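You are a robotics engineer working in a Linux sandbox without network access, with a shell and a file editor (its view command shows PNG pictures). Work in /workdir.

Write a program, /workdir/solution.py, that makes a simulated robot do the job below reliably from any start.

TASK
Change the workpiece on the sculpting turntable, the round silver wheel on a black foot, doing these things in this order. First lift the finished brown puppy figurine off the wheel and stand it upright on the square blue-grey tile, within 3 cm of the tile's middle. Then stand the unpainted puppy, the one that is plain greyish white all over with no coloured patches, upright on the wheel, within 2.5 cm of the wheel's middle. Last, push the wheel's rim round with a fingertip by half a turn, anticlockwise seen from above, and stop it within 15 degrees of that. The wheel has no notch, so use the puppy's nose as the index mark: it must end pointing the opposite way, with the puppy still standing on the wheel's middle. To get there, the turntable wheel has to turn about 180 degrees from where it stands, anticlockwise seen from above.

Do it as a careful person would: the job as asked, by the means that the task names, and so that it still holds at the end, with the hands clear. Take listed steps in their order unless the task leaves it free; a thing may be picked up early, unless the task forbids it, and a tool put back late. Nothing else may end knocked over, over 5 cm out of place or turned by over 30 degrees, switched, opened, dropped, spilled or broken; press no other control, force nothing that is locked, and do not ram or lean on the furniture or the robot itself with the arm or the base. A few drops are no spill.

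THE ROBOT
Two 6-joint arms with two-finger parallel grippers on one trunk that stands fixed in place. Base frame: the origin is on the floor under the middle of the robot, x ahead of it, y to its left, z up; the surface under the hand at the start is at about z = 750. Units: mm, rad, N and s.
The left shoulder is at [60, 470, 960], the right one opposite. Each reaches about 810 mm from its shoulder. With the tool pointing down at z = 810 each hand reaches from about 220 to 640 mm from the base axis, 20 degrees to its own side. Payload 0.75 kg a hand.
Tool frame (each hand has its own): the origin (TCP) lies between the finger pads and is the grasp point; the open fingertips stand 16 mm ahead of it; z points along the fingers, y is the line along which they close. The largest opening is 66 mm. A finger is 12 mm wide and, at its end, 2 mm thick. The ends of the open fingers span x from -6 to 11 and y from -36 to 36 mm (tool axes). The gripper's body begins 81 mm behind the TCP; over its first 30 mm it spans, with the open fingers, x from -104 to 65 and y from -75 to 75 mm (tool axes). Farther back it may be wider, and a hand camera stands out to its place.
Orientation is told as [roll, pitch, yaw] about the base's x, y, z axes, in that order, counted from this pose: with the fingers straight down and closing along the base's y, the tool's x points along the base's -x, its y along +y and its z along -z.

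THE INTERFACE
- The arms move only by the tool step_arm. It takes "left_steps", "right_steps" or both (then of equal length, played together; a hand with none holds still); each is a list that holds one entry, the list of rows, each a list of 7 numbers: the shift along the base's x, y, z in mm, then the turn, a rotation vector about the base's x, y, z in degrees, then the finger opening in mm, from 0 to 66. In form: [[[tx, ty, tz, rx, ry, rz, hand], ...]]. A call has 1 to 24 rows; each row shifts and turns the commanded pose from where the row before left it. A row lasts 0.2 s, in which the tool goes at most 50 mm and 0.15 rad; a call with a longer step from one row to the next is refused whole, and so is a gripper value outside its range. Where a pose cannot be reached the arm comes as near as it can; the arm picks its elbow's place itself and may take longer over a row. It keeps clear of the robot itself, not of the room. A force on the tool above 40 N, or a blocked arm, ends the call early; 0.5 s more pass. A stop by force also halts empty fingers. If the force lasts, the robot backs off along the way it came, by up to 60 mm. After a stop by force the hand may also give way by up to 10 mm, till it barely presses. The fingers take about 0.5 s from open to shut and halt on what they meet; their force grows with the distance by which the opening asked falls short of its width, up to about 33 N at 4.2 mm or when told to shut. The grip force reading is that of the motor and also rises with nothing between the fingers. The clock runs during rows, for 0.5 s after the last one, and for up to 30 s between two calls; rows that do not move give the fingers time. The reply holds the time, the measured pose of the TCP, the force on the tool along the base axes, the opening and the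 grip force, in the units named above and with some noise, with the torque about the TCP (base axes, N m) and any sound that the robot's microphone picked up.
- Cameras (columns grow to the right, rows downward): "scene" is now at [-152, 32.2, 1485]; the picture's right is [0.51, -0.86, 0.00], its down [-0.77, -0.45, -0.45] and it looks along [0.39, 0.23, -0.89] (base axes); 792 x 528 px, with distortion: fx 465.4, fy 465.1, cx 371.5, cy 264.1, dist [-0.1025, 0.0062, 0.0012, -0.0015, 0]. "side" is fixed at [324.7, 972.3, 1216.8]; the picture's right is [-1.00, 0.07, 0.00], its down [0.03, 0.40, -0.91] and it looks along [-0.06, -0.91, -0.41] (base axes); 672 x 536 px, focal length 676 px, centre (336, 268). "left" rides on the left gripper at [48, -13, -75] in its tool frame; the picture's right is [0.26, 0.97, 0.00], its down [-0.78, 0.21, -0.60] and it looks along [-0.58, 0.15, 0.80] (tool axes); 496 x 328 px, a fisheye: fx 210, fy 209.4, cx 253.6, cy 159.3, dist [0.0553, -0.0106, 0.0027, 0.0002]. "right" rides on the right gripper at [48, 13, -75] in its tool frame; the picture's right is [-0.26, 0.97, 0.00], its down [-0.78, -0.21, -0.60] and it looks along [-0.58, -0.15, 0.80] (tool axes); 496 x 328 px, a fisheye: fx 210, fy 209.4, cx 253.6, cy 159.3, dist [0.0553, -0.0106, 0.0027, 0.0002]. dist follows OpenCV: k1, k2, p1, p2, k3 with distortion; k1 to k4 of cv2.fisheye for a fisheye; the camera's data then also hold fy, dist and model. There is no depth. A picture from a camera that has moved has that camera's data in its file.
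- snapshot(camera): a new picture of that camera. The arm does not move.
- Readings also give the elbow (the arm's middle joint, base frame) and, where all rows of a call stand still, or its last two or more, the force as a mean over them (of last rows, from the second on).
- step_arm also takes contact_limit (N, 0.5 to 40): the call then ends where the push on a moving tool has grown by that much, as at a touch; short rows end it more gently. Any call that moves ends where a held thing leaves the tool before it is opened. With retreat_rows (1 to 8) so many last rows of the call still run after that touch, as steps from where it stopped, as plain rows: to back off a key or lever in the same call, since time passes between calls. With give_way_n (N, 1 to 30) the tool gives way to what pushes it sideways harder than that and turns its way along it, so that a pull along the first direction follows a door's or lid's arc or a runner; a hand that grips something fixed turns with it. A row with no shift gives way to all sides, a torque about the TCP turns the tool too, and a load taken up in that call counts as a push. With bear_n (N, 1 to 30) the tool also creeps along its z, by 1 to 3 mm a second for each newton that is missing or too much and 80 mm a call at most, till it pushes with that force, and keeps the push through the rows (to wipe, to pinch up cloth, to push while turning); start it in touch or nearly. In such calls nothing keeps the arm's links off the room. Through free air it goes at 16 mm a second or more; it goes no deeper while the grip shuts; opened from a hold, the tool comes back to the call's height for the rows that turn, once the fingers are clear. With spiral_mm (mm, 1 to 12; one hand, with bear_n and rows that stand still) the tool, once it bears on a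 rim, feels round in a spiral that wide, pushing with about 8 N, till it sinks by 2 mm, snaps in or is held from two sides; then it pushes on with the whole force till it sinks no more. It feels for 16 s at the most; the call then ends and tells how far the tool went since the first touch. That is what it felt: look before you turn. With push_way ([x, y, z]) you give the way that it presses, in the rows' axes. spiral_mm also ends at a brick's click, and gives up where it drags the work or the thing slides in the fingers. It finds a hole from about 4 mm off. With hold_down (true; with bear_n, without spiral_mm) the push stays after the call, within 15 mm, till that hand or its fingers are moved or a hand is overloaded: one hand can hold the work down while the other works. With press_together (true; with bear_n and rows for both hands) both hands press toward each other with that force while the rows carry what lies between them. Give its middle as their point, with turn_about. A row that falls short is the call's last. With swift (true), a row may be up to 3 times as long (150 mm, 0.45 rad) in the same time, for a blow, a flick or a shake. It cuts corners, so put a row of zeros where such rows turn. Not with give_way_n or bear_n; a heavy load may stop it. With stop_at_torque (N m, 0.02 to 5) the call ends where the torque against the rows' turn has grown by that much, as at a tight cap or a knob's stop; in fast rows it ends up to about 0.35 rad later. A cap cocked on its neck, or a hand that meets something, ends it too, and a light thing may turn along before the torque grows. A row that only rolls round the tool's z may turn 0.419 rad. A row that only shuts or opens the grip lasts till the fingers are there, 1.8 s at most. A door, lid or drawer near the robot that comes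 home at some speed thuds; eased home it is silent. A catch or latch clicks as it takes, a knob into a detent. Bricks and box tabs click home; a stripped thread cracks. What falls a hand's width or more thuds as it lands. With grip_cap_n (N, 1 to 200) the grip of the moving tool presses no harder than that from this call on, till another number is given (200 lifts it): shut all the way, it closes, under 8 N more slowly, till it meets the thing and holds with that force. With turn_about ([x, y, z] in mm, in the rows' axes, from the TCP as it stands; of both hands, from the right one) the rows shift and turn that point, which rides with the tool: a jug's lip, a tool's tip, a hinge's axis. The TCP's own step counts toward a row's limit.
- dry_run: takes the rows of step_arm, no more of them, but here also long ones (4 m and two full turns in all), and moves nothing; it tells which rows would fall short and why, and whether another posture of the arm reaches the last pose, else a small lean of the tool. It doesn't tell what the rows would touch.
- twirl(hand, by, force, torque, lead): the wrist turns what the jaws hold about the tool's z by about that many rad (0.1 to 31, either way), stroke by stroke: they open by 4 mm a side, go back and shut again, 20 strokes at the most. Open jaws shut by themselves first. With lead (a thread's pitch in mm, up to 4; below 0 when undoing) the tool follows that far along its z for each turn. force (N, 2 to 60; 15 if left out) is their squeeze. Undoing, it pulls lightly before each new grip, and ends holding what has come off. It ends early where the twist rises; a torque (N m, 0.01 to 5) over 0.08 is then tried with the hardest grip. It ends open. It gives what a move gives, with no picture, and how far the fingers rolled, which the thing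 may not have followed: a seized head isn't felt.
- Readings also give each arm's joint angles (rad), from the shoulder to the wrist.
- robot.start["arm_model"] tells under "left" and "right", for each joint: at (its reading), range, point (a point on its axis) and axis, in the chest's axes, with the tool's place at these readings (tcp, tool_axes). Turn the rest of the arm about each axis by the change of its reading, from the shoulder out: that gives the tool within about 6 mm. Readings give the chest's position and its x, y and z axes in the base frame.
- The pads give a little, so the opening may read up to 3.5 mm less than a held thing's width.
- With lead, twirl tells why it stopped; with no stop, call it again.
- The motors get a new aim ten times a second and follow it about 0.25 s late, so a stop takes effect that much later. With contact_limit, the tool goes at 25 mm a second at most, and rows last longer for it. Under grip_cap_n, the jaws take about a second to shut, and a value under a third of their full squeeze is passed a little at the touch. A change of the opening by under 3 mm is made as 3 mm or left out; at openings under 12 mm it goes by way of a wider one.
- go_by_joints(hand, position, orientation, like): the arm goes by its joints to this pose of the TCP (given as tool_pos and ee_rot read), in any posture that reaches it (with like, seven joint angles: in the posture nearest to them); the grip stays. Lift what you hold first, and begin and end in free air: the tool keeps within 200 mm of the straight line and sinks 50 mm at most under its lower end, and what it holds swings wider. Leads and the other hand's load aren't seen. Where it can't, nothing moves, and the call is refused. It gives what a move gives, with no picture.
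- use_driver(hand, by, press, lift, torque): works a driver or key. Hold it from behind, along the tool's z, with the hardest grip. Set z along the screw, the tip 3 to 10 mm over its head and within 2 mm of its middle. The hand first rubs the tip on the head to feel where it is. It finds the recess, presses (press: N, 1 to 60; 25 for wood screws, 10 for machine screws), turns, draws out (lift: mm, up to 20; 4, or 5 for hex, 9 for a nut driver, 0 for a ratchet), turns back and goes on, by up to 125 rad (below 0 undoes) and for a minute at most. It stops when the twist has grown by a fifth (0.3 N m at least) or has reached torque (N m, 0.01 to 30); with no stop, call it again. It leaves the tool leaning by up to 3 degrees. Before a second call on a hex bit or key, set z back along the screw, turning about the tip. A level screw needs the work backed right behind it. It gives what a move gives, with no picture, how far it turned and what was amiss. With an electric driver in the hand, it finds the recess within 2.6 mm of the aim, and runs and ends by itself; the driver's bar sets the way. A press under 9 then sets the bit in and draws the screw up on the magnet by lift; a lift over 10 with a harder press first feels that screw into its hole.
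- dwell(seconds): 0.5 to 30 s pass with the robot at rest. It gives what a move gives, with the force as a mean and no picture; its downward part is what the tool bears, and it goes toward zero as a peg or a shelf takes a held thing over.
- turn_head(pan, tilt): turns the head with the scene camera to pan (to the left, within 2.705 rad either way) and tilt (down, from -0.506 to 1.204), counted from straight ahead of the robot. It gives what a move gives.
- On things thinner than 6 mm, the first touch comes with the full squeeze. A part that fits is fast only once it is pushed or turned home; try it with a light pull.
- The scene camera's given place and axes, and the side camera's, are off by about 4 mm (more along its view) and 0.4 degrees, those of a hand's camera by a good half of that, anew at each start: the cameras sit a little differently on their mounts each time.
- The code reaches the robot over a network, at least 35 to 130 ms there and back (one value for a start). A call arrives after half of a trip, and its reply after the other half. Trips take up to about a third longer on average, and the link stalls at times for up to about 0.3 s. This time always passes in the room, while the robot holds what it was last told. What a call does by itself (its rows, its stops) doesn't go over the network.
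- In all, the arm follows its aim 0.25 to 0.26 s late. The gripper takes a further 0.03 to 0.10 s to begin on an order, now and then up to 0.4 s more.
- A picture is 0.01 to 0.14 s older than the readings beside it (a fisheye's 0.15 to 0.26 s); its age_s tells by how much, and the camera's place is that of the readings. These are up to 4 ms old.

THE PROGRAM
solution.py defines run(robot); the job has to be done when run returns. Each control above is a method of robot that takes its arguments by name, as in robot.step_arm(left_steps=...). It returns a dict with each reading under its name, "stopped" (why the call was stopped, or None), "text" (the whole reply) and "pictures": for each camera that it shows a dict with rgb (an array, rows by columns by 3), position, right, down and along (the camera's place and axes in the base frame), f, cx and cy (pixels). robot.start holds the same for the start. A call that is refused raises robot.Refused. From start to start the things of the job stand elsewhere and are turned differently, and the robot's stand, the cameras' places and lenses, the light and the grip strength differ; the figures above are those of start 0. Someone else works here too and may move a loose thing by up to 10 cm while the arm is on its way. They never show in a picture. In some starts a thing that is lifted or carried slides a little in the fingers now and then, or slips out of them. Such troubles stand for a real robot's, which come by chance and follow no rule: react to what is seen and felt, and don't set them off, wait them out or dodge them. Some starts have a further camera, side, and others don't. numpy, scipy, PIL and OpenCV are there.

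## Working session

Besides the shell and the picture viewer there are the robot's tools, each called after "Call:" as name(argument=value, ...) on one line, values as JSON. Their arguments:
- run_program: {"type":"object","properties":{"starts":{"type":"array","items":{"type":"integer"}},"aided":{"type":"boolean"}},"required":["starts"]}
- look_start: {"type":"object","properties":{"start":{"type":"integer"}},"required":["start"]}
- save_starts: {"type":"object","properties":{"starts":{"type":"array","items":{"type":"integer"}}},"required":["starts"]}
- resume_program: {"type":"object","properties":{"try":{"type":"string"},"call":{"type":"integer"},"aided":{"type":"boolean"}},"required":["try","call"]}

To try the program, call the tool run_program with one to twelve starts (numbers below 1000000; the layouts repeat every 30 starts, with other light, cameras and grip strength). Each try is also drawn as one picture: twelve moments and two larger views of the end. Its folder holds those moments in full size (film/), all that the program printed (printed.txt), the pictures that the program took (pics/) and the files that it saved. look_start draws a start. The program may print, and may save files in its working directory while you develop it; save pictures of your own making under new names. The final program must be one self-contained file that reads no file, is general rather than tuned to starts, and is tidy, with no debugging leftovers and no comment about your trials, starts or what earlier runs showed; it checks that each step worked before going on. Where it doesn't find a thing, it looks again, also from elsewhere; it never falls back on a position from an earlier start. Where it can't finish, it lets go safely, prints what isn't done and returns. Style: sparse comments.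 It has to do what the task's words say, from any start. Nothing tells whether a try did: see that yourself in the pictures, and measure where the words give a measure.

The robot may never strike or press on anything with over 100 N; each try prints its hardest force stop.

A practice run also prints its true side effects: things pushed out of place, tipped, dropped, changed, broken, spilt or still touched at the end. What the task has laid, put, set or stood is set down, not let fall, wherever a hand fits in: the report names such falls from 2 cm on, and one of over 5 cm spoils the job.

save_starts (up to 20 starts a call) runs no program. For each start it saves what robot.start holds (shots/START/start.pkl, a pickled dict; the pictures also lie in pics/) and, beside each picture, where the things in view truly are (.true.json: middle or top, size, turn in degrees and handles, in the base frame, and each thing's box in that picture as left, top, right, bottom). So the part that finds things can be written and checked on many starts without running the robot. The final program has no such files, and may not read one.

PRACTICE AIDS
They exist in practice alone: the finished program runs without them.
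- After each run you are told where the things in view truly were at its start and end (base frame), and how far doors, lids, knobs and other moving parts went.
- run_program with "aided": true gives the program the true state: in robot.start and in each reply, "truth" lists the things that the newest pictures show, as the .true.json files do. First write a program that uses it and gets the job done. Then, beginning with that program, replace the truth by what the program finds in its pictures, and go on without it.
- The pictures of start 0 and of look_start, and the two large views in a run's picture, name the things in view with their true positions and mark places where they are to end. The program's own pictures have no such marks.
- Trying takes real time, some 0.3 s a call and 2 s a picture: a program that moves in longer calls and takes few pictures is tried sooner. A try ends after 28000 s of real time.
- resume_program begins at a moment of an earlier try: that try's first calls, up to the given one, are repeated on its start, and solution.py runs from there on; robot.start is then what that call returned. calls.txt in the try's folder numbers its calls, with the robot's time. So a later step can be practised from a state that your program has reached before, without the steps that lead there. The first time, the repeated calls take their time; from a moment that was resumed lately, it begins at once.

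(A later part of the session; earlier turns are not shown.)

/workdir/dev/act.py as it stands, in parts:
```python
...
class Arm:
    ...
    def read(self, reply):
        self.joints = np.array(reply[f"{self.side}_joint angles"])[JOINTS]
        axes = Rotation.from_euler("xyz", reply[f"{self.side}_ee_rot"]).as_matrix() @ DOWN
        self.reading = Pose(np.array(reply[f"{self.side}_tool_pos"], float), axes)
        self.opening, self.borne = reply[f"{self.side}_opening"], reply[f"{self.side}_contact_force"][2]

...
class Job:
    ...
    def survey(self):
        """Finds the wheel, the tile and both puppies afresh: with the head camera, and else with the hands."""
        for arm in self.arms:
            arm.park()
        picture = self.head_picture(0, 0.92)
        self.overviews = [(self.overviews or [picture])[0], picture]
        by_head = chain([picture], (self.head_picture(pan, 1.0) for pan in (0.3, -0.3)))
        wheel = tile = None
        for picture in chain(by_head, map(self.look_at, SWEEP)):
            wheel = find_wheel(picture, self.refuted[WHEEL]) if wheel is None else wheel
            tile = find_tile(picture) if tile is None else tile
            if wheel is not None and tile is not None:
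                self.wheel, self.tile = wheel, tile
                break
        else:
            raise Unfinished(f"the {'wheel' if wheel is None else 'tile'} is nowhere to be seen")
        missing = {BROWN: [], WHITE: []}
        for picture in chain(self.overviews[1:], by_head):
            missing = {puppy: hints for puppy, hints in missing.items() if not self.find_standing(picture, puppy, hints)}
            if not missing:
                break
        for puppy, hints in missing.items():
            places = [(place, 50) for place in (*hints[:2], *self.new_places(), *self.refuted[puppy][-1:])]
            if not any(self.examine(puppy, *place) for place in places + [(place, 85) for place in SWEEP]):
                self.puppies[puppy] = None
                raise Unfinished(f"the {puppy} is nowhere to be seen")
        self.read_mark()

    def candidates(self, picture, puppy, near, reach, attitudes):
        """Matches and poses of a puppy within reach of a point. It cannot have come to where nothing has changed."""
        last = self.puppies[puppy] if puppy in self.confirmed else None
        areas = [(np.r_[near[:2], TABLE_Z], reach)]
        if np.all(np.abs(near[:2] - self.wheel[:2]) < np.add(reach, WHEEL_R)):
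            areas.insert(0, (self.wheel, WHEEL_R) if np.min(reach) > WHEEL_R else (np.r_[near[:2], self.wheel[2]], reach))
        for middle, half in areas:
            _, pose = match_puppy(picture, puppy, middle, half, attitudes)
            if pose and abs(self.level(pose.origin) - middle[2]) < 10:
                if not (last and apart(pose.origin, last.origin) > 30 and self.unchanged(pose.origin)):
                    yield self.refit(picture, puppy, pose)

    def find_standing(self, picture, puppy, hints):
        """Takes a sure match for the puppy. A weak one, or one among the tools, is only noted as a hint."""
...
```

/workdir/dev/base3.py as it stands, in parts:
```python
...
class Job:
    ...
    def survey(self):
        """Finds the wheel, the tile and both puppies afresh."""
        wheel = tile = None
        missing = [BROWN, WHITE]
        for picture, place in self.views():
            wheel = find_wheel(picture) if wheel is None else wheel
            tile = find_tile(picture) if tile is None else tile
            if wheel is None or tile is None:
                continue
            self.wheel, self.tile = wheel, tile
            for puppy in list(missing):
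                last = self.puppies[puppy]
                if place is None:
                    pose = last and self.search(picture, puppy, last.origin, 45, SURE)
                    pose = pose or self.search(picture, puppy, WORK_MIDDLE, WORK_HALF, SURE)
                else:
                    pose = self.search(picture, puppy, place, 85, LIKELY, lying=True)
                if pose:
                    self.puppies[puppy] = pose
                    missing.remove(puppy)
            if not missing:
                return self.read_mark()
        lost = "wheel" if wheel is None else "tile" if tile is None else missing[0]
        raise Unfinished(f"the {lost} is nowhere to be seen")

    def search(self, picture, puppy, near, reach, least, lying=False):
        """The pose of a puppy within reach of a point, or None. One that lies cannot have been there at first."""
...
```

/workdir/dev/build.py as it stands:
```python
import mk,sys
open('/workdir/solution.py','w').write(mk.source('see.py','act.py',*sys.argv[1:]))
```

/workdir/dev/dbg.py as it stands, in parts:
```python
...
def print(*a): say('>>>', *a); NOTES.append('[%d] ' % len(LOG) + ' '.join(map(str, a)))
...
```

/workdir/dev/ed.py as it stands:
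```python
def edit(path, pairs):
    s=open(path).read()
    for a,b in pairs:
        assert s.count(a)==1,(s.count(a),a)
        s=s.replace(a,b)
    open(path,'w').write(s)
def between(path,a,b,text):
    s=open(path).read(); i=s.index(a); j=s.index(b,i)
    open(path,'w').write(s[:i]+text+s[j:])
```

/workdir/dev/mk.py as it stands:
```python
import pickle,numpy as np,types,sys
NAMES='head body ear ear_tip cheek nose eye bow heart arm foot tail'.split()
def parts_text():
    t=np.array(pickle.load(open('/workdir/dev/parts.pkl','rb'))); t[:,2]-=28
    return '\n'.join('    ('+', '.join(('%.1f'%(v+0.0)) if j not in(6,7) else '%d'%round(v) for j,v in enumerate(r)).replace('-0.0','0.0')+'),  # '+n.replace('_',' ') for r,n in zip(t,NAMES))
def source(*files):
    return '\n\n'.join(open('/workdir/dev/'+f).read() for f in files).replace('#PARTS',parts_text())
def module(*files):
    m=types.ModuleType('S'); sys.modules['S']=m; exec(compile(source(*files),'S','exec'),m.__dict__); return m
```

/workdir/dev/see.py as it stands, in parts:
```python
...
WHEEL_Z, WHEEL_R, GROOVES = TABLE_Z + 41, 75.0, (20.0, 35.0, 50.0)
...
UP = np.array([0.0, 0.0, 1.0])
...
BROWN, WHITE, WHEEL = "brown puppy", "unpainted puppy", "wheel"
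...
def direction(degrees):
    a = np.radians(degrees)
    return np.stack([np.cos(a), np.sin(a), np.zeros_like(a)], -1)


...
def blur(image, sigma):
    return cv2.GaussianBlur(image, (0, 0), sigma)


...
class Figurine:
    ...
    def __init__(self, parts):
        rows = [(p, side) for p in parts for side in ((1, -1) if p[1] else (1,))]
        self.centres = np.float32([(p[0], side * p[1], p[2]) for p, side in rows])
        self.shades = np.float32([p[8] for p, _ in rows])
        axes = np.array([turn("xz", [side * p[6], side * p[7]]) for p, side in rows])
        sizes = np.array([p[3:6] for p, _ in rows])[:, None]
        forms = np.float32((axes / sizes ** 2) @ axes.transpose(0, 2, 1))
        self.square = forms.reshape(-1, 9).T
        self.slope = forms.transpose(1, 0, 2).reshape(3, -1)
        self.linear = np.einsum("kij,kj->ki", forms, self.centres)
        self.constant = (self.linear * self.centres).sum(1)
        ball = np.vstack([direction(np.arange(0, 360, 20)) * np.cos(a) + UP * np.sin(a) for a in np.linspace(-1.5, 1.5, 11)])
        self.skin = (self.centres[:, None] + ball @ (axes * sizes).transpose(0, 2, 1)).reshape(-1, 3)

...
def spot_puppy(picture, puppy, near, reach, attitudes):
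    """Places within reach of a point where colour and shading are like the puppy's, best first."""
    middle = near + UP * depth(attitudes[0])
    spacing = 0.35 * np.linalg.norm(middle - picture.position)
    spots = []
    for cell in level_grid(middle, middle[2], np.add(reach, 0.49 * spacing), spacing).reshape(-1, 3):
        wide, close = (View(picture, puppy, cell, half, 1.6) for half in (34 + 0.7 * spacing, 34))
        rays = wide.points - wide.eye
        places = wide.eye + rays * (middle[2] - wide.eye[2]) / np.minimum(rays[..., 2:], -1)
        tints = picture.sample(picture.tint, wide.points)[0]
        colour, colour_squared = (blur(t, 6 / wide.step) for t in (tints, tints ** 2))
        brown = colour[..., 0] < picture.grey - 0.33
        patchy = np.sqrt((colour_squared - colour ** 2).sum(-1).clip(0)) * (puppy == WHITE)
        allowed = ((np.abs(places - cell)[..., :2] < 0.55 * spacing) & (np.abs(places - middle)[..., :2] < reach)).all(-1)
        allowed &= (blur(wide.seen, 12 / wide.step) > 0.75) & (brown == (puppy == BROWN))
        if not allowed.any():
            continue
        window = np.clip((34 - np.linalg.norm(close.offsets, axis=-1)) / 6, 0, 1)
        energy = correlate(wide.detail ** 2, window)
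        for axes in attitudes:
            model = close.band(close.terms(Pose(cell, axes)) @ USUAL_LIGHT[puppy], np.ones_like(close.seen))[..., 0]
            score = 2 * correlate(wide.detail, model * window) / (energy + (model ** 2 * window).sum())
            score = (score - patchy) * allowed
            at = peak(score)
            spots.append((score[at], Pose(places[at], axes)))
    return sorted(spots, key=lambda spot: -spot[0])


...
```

```bash
cd /workdir/dev; python - <<'E'
import glob,re,numpy as np
rows=[]
for d in sorted(glob.glob('/workdir/runs/01[347]*')+glob.glob('/workdir/runs/021*')):
    t=open(d+'/debug.txt').read().split('\n'); first=True
    for l in t:
        if 'picked' in l: first=True
        m=re.search(r'\[(\d+)\] hold (\w) m ([\d.]+).*open ([\d.]+) chg \[([^\]]*)\] head \[([^\]]*)\]',l)
        if m:
            c=np.array(m[5].split(),float); rows.append((np.linalg.norm(c[:3]),np.linalg.norm(c[3:]),first,d[-11:],l[:170])); first=False
print(len(rows))
for f in (True,False):
    for r in sorted([r for r in rows if r[2]==f],key=lambda r:-r[0]-r[1]/3)[:8]: print(f,r[3],r[4])
E
grep -l "held thing left" ../runs/*/debug.txt
```

```text
213
True 021_start44 [33] hold b m 0.95 open 24.0 chg [-1.7 -0.8 -4.   5.  -0.5 -4.4] head [ 1.1  0.8 -5.4] true [368.0, 46.0, 860.0] tilt 3 err [ 3.6  1.8 -0.5] dh -0.8 mytilt 4.5
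True 017_start33 [41] hold b m 0.94 open 24.8 chg [-3.5  0.4 -1.8  2.5 -0.6  4.5] head [-0.7  0.9 -3.6] true [439.0, 24.0, 860.0] tilt 1 err [3.1 5.  0.1] dh -0.2 mytilt 1.4
True 021_start78 [147] hold u m 0.83 open 24.5 chg [ 0.   0.9 -4.  -3.9 -0.8 -2.2] head [ 2.3  0.1 -4.3] true [435.0, 77.0, 862.0] tilt 2 err [-2.9 -1.5  0.8] dh 1.5 mytilt 4.1
True 021_start78 [37] hold b m 0.95 open 24.3 chg [-0.2 -0.2 -3.   5.  -0.4  5.4] head [ 2.7  0.7 -4.6] true [417.0, 49.0, 860.0] tilt 3 err [-3.2 -1.3 -0.6] dh -1.2 mytilt 3.3
True 021_start44 [97] hold u m 0.47 open 24.7 chg [ 0.3 -0.1 -3.9  1.7 -4.2 -0.1] head [ 3.2  0.2 -5.5] true [401.0, -208.0, 861.0] tilt 3 err [1.1 2.9 0.9] dh -0.4 mytilt 6.3
True 014_start14 [33] hold b m 0.94 open 24.3 chg [-1.  -0.5 -3.5  2.9 -0.8 -3.3] head [ 1.5  0.6 -4.3] true [367.0, 47.0, 858.0] tilt 2 err [-2.4 -2.9  0.4] dh -1.4 mytilt 2.9
True 013_start14 [72] hold b m 0.88 open 24.3 chg [-1.1 -0.9 -2.9  2.7 -0.7 -3.5] head [ 1.9  0.7 -5.3] true [351.0, 102.0, 862.0] tilt 2 err [-1.8 -0.6  0.3] dh -1.1 mytilt 2.9
True 021_start47 [93] hold u m 0.65 open 24.6 chg [ 1.  -0.4 -3.4  2.7  0.2  1.9] head [ 2.5 -0.1 -5.1] true [404.0, -227.0, 858.0] tilt 4 err [-3.8 -0.4  1.8] dh -1.9 mytilt 4.1
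False 017_start36 [107] hold u m 0.74 open 24.8 chg [-0.7 -1.1  1.5  0.9 -0.2 -9.5] head [ 2.1 -1.  -1.1] true [370.0, 1.0, 849.0] tilt 4 err [ 9.2 -4.1 -0.8] dh 0.8 mytilt 3.6
False 021_start44 [100] hold u m 0.68 open 24.7 chg [-1.2 -0.4  3.7 -0.4  3.3  1.5] head [ 1.6 -0.2 -1.7] true [369.0, 47.0, 850.0] tilt 5 err [-0.3  4.5 -0.6] dh -1.7 mytilt 3.4
False 021_start34 [142] hold u m 0.50 open 24.8 chg [-1.1 -0.7  3.7 -0.5  1.3  1.4] head [ 0.7 -0.4 -0.5] true [367.0, 0.0, 850.0] tilt 2 err [-3.1  2.2 -1.7] dh 1.1 mytilt 1.9
False 017_start37 [102] hold u m 0.66 open 24.6 chg [-0.2 -0.4  2.7 -0.1  0.2 -5.3] head [ 2.8 -0.8 -1.3] true [370.0, 49.0, 847.0] tilt 2 err [-0.2 -0.9 -0.2] dh 2.1 mytilt 1.7
False 021_start46 [105] hold u m 0.62 open 25.1 chg [ 0.7  0.1 -3.1  0.7 -2.5  0.5] head [ 4.7 -0.3 -4.3] true [369.0, 50.0, 852.0] tilt 1 err [4.8 0.1 2.3] dh -0.7 mytilt 2.8
False 021_start46 [108] hold u m 0.59 open 25.1 chg [-0.5 -0.2  3.2 -0.2  2.4 -0.1] head [ 3.8 -0.6 -1. ] true [371.0, 51.0, 836.0] tilt 2 err [ 5.7  0.5 -1.1] dh -0.8 mytilt 2.8
False 014_start14 [99] hold u m 0.64 open 25.0 chg [-1.  -0.5  2.8 -0.   1.8  0.3] head [ 0.3 -0.3  0.1] true [372.0, 50.0, 850.0] tilt 2 err [-3.5  6.7 -1.3] dh -0.0 mytilt 2.3
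False 021_start34 [97] hold u m 0.76 open 25.2 chg [-1.2 -0.2  2.3  0.1 -1.7 -2.2] head [ 2.2 -0.5  0.4] true [370.0, 1.0, 847.0] tilt 1 err [-2.8  1.5 -0.5] dh 1.0 mytilt 1.3
../runs/015_start11/debug.txt
../runs/022_start64/debug.txt
```

```bash
cd /workdir/dev; tail -12 ../runs/022_start63/debug.txt | cut -c1-200; echo; grep -n "DROP\|plan\|over\|set \|>>>\|picked\|examine" ../runs/022_start62/debug.txt | cut -c1-190; echo;  grep -n "DROP\|plan\|over\|set \|>>>\|picked\|examine" ../runs/022_start64/debug.txt | cut -c1-190
```

```text
[56] track 12 b m 0.79 true [302.0, 116.0, 765.0] tilt 92 err [0.9 2.8 0.2] dh -179.8 mytilt 94.0
[56] track 12 b m 0.85 true [302.0, 116.0, 765.0] tilt 92 err [0.7 2.9 0.2] dh 165.8 mytilt 94.0
[56] track 12 b m 0.87 true [302.0, 116.0, 765.0] tilt 92 err [0.7 3.1 0.2] dh -178.0 mytilt 94.0
[56] track 12 b m 0.79 true [302.0, 116.0, 765.0] tilt 92 err [0.9 2.8 0.2] dh 178.3 mytilt 94.0
[56] examine b [270.1 141.6 778. ] 50 True true [302.0, 116.0, 765.0] tilt 92 err [0.7 3.1 0.2] dh -176.8 mytilt 94.0
[56] survey  cpu 35 wheel err [6.  2.5 0. ] tile err [4. 0. 0.] spin -0.6 turned 0.0 
      b true [302.0, 116.0, 765.0] tilt 92 err [0.7 3.1 0.2] dh -176.8 mytilt 94.0 
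      u true [383.0, -182.0, 776.0] tilt 0 err [ 6.1 -0.7 -0.4] dh 0.8 mytilt 0.0
[56]   ! plan Unfinished no hand can take the brown puppy from where it is
[56]   ! pick Unfinished no hand can take the brown puppy from where it is
[57] >>> Stopped, as no hand can take the brown puppy from where it is. Not done: stand the brown puppy on the tile; stand the unpainted puppy on the wheel; push the wheel round by half a turn.
[57] cpu 35

4:[4] plan left [363.1 -42.8 827.7] yaw -89 lean 15 54
7:[29] plan left [362.4 -53.8 828. ] yaw -89 lean 20 54
10:[38] picked head [ 2.4  0.4 -1.7] open 25.1 true [368.0, -50.0, 817.0] tilt 0 err [-5.1 -1.3 -0.4] dh 0.2 mytilt 0.0 spin 0.0
12:[45] DROP b at [327.   14.5 858.4] [322.0, 85.0, 765.0] 92
14:[45] >>> Looking again: dropped
31:[61] examine b [292.  80. 770.] 50 True true [322.0, 85.0, 765.0] tilt 92 err [-6.3 -0.9  0.2] dh -176.3 mytilt 94.0
35:[61] plan left [324.1  90.4 777.7] yaw 36 lean 20 54
37:[65] plan left [324.1  90.  777.7] yaw 35 lean 20 54
40:[72] picked head [25.2 -0.   2.3] open 22.5 true [324.0, 86.0, 765.0] tilt 93 err [-9.7 -2.8  0.2] dh -177.6 mytilt 94.0 spin -0.0
42:[75] over [365.9   6.8 804.5] yaw 88 lean -54
45:[114] set true [395.0, -8.0, 817.0] tilt 0 err [-29.3   4.   -0.4] dh 28.0 mytilt 0.0 spin -25.1
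49:[119] plan left [395.3  -0.4 827.7] yaw -35 lean 15 54
52:[122] >>> Looking again: the brown puppy is not where it was
56:[125] plan left [390.2 -54.3 828.3] yaw -36 lean 25 54
58:[128] plan left [389.2 -64.1 828.3] yaw -38 lean 25 54
61:[138] picked head [ 2.6  0.4 -2.1] open 25.1 true [392.0, -63.0, 817.0] tilt 0 err [-4.4 -0.9 -0.4] dh -0.7 mytilt 0.0 spin -25.1
65:[145] over [261.3 136.9 792.3] yaw -122 lean 25
68:[163] set true [270.0, 143.0, 782.0] tilt 0 err [-6.  -1.  -0.4] dh -1.0 mytilt 0.0 spin -25.1
72:[167] plan right [ 433.8 -225.8  786.4] yaw 11 lean 10 54
75:[190] plan right [ 438.1 -224.2  786.4] yaw 11 lean 10 54
78:[199] picked head [ 2.3  0.7 -0.7] open 25.2 true [436.0, -238.0, 776.0] tilt 0 err [-0.9 13.7 -0.4] dh 0.5 mytilt 0.0 spin -25.1
80:[206] DROP u at [ 411.9 -148.9  875.4] [442.0, -158.0, 765.0] 89
82:[206] >>> Looking again: dropped
84:[217] examine u [292. 160. 770.] 50 False true [442.0, -158.0, 765.0] tilt 89 err [ -6.9 -66.3  10.6] dh -104.5 mytilt 0.0
85:[221] examine u [348. -44. 811.] 50 False true [442.0, -158.0, 765.0] tilt 89 err [ -6.9 -66.3  10.6] dh -104.5 mytilt 0.0
101:[228] examine u [ 428. -148.  770.] 50 True true [442.0, -158.0, 765.0] tilt 89 err [-2.9 12.   0.3] dh 77.7 mytilt 88.6
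105:[228] plan right [ 431.4 -149.8  769.3] yaw 26 lean 0 54
107:[232] plan right [ 431.4 -150.5  769.3] yaw 26 lean 0 54
110:[238] picked head [-20.9  -0.3   3.5] open 27.4 true [443.0, -159.0, 765.0] tilt 88 err [-4.2 13.   0.3] dh 74.8 mytilt 88.6 spin -25.1
112:[241] over [370.1 -76.2 806.6] yaw 99 lean 68
115:[263] set true [376.0, -88.0, 817.0] tilt 0 err [-6.1 14.4 -0.4] dh 6.0 mytilt 0.0 spin -25.8
119:[269] plan right [373.4 -77.9 827.7] yaw 5 lean 15 54
121:[272] plan right [374.1 -77.1 827.7] yaw 9 lean 15 54
124:[281] picked head [ 2.2 -0.7 -3.3] open 24.6 true [376.0, -86.0, 817.0] tilt 0 err [-4.6  8.1 -0.4] dh -0.2 mytilt 0.0 spin -25.8
128:[287] over [369.3 -37.9 825.6] yaw 3 lean 14
131:[305] set true [372.0, -51.0, 817.0] tilt 0 err [-7.2 11.6 -0.3] dh 1.5 mytilt 0.0 spin -26.9
152:[369] >>> Done.

4:[4] plan left [363.7  -3.  827.4] yaw -89 lean 10 54
8:[26] >>> Looking again: the brown puppy is not where it was
12:[29] plan left [410.2  -2.7 827.7] yaw -89 lean 15 54
14:[32] plan left [411.4  -4.  827.7] yaw -90 lean 15 54
17:[42] picked head [ 3.6 -0.1 -1.4] open 25.0 true [416.0, -1.0, 817.0] tilt 0 err [-4.2 -0.4 -0.4] dh 0.9 mytilt 0.0 spin 0.0
19:[48] DROP b at [362.  107.2 860.1] [235.0, 73.0, 765.0] 85
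21:[48] >>> Looking again: dropped
32:[64] examine b [236.  64. 770.] 50 True true [235.0, 73.0, 765.0] tilt 85 err [-2.3 -0.3  0.5] dh 81.1 mytilt 87.0
36:[64] plan left [223.   65.  771.7] yaw -141 lean 20 54
38:[68] plan left [222.2  64.2 771.7] yaw -141 lean 20 54
41:[73] picked head [23.3  1.3 -3. ] open 26.9 true [236.0, 73.0, 765.0] tilt 85 err [-4.7 -1.9  0.5] dh 93.7 mytilt 87.0 spin 0.0
43:[76] over [366.3  43.1 805.4] yaw 89 lean -52
46:[98] set true [380.0, 14.0, 806.0] tilt 87 err [-15.   22.5  10.6] dh -9.0 mytilt 0.0 spin -6.0
58:[136] examine b [364.  -8. 811.] 50 True true [380.0, 14.0, 806.0] tilt 87 err [-3.3  2.9  0.5] dh -82.8 mytilt 87.0
62:[136] plan right [371.8  22.7 808.1] yaw -49 lean -20 54
64:[140] plan right [369.7  22.6 808.1] yaw -48 lean -20 54
67:[156] picked head [-18.7  -0.4  -3.4] open 27.3 true [381.0, 17.0, 806.0] tilt 87 err [-6.5  1.6  0.5] dh -92.4 mytilt 87.1 spin 1.2
69:[159] over [365.4 -35.6 809.3] yaw 88 lean 66
73:[196] >>> Looking again: a pose was out of reach
84:[215] examine b [348. -16. 811.] 50 True true [368.0, 5.0, 806.0] tilt 87 err [-3.8  2.3  0.6] dh -81.1 mytilt 87.0
88:[215] plan left [357.3  -2.9 812.7] yaw -123 lean 20 54
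90:[219] plan left [357.9  -5.7 812.7] yaw -125 lean 20 54
93:[231] picked head [25.  -0.6 -4.1] open 27.3 true [371.0, 5.0, 806.0] tilt 87 err [-5.5 -0.7  0.6] dh -88.6 mytilt 87.0 spin -48.4
95:[234] over [353.5  40.3 803.5] yaw 102 lean -52
98:[254] set true [353.0, 41.0, 817.0] tilt 0 err [ 2.6 -6.8 -0.4] dh 4.0 mytilt 0.0 spin -48.6
102:[259] plan left [351.6  40.2 827.4] yaw -17 lean 10 54
104:[262] plan left [352.9  39.7 827.4] yaw -19 lean 10 54
107:[272] picked head [ 3.6 -0.3 -3.8] open 23.8 true [353.0, 42.0, 818.0] tilt 6 err [-1.8 -1.1 -1.4] dh 5.9 mytilt 0.0 spin -48.0
111:[278] over [343.7 157.2 785.6] yaw -24 lean 10
114:[295] set true [343.0, 161.0, 782.0] tilt 0 err [-3.  -1.  -0.4] dh -1.0 mytilt 0.0 spin -48.0
118:[299] plan right [ 294.  -211.6  786.2] yaw 70 lean 5 54
120:[302] plan right [ 294.6 -209.9  786.2] yaw 71 lean 5 54
123:[311] picked head [ 2.6  0.2 -2.1] open 25.0 true [295.0, -214.0, 776.0] tilt 0 err [-2.5  1.3 -0.4] dh 1.4 mytilt 0.0 spin -48.0
125:[318] DROP u at [ 301.6 -178.1  846.1] [422.0, -103.0, 765.0] 87
127:[318] >>> Looking again: dropped
147:[336] examine u [419.5 -92.4 778. ] 50 True true [422.0, -103.0, 765.0] tilt 87 err [-2.6  2.3  0.6] dh -81.2 mytilt 86.9
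151:[336] plan right [423.1 -87.6 770.7] yaw 74 lean 10 54
153:[339] plan right [423.1 -87.5 770.7] yaw 73 lean 10 54
156:[350] picked head [25.6 -0.2  1.3] open 27.7 true [420.0, -103.0, 765.0] tilt 86 err [-1.7  3.2  0.6] dh -86.0 mytilt 86.9 spin -45.6
159:[352] >>> Looking again: stopped in row 4 (right hand): the held thing left the tool; the commanded pose is now the measured one
176:[368] examine u [427.4 -69.  778. ] 50 True true [421.0, -76.0, 765.0] tilt 87 err [-2.6  3.3  0.6] dh -81.7 mytilt 87.0
180:[368]   ! plan Unfinished no hand can take the unpainted puppy from where it is
182:[369] >>> Stopped, as no hand can take the unpainted puppy from where it is. Not done: stand the unpainted puppy on the wheel; push the wheel round by half a turn.
```

```bash
cd /workdir/dev; cp see.py see_v4.py; cp act.py act_v4.py; python build.py; awk 'length>120{print FILENAME":"FNR": "length}' see.py act.py; python -m pyflakes ../solution.py 2>&1 | head; python - <<'E'
import ast,re,collections
src=open('/workdir/solution.py').read(); t=ast.parse(src)
names=set()
for n in ast.walk(t):
    if isinstance(n,(ast.FunctionDef,ast.ClassDef)): names.add(n.name)
    if isinstance(n,ast.Name) and isinstance(n.ctx,ast.Store): names.add(n.id)
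    if isinstance(n,ast.Attribute) and isinstance(n.ctx,ast.Store): names.add(n.attr)
    if isinstance(n,ast.arg): names.add(n.arg)
    if isinstance(n,ast.alias): names.add(n.asname or n.name)
print([x for x in names if len(re.findall(r'\b'+x+r'\b',src))<2]); print(len(src.split('\n')))
E
sed -n 18,36p ../solution.py
```

```text
see.py:352: 125
see.py:490: 122
act.py:321: 121
act.py:336: 122
python3.13: No module named pyflakes
['__matmul__']
1170
UP = np.array([0.0, 0.0, 1.0])

# The figurine as ellipsoids (x: nose, y: ears, z: up, from a point 28 mm above its foot):
# middle, half axes, roll, yaw, log shade of the brown one. Parts off the middle come in pairs.
PUPPY_PARTS = [
    (-0.5, 0.0, 8.9, 15.1, 17.0, 14.8, 0, 0, 0.0),  # head
    (0.2, 0.0, -18.8, 10.7, 11.9, 15.4, 0, 0, 0.0),  # body
    (-0.9, 16.8, 10.0, 7.3, 4.8, 9.2, 27, 3, 0.0),  # ear
    (4.0, 19.7, 5.9, 4.3, 3.1, 3.4, 0, 0, 0.3),  # ear tip
    (10.1, 9.7, 7.6, 3.3, 4.4, 4.4, 0, 35, 0.4),  # cheek
    (14.2, 0.0, 12.3, 2.8, 3.2, 3.5, 0, 0, -0.9),  # nose
    (10.8, 5.7, 15.3, 1.4, 1.2, 2.1, 0, 0, -1.0),  # eye
    (-5.6, 4.6, 25.5, 2.7, 4.1, 3.1, 10, 0, -1.0),  # bow
    (7.6, 0.0, -12.9, 6.3, 6.7, 7.2, 0, 0, -0.6),  # heart
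    (9.9, 8.8, -14.1, 4.9, 4.0, 7.6, -14, 0, 0.0),  # arm
    (6.1, 10.0, -23.7, 7.2, 6.2, 7.9, 0, -5, 0.0),  # foot
    (-10.9, 0.0, -25.2, 3.8, 4.3, 3.3, 0, 0, 0.0),  # tail
]
PUPPY_FOOT, PUPPY_BACK, PUPPY_RADIUS = 28.0, 15.0, 32.0
```

```bash
cd /workdir/dev; python - <<'E'
from ed import *
edit('see.py',[('''        ball = np.vstack([direction(np.arange(0, 360, 20)) * np.cos(a) + UP * np.sin(a) for a in np.linspace(-1.5, 1.5, 11)])
''','''        ring = direction(np.arange(0, 360, 20))
        ball = np.vstack([ring * np.cos(a) + UP * np.sin(a) for a in np.linspace(-1.5, 1.5, 11)])
'''),
('''        allowed = ((np.abs(places - cell)[..., :2] < 0.55 * spacing) & (np.abs(places - middle)[..., :2] < reach)).all(-1)
        allowed &= (blur(wide.seen, 12 / wide.step) > 0.75) & (brown == (puppy == BROWN))
''','''        inside = (np.abs(places - cell)[..., :2] < 0.55 * spacing) & (np.abs(places - middle)[..., :2] < reach)
        allowed = inside.all(-1) & (blur(wide.seen, 12 / wide.step) > 0.75) & (brown == (puppy == BROWN))
''')])
edit('act.py',[('''            missing = {puppy: hints for puppy, hints in missing.items() if not self.find_standing(picture, puppy, hints)}
            if not missing:
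''','''            for puppy in list(missing):
                if self.find_standing(picture, puppy, hints=missing[puppy]):
                    del missing[puppy]
            if not missing:
'''),
('''            areas.insert(0, (self.wheel, WHEEL_R) if np.min(reach) > WHEEL_R else (np.r_[near[:2], self.wheel[2]], reach))
''','''            wide = np.min(reach) > WHEEL_R
            areas.insert(0, (self.wheel, WHEEL_R) if wide else (np.r_[near[:2], self.wheel[2]], reach))
''')])
E
python build.py dbg.py; awk 'length>120{print FILENAME":"FNR": "length}' see.py act.py
```

```text
(no output)
```

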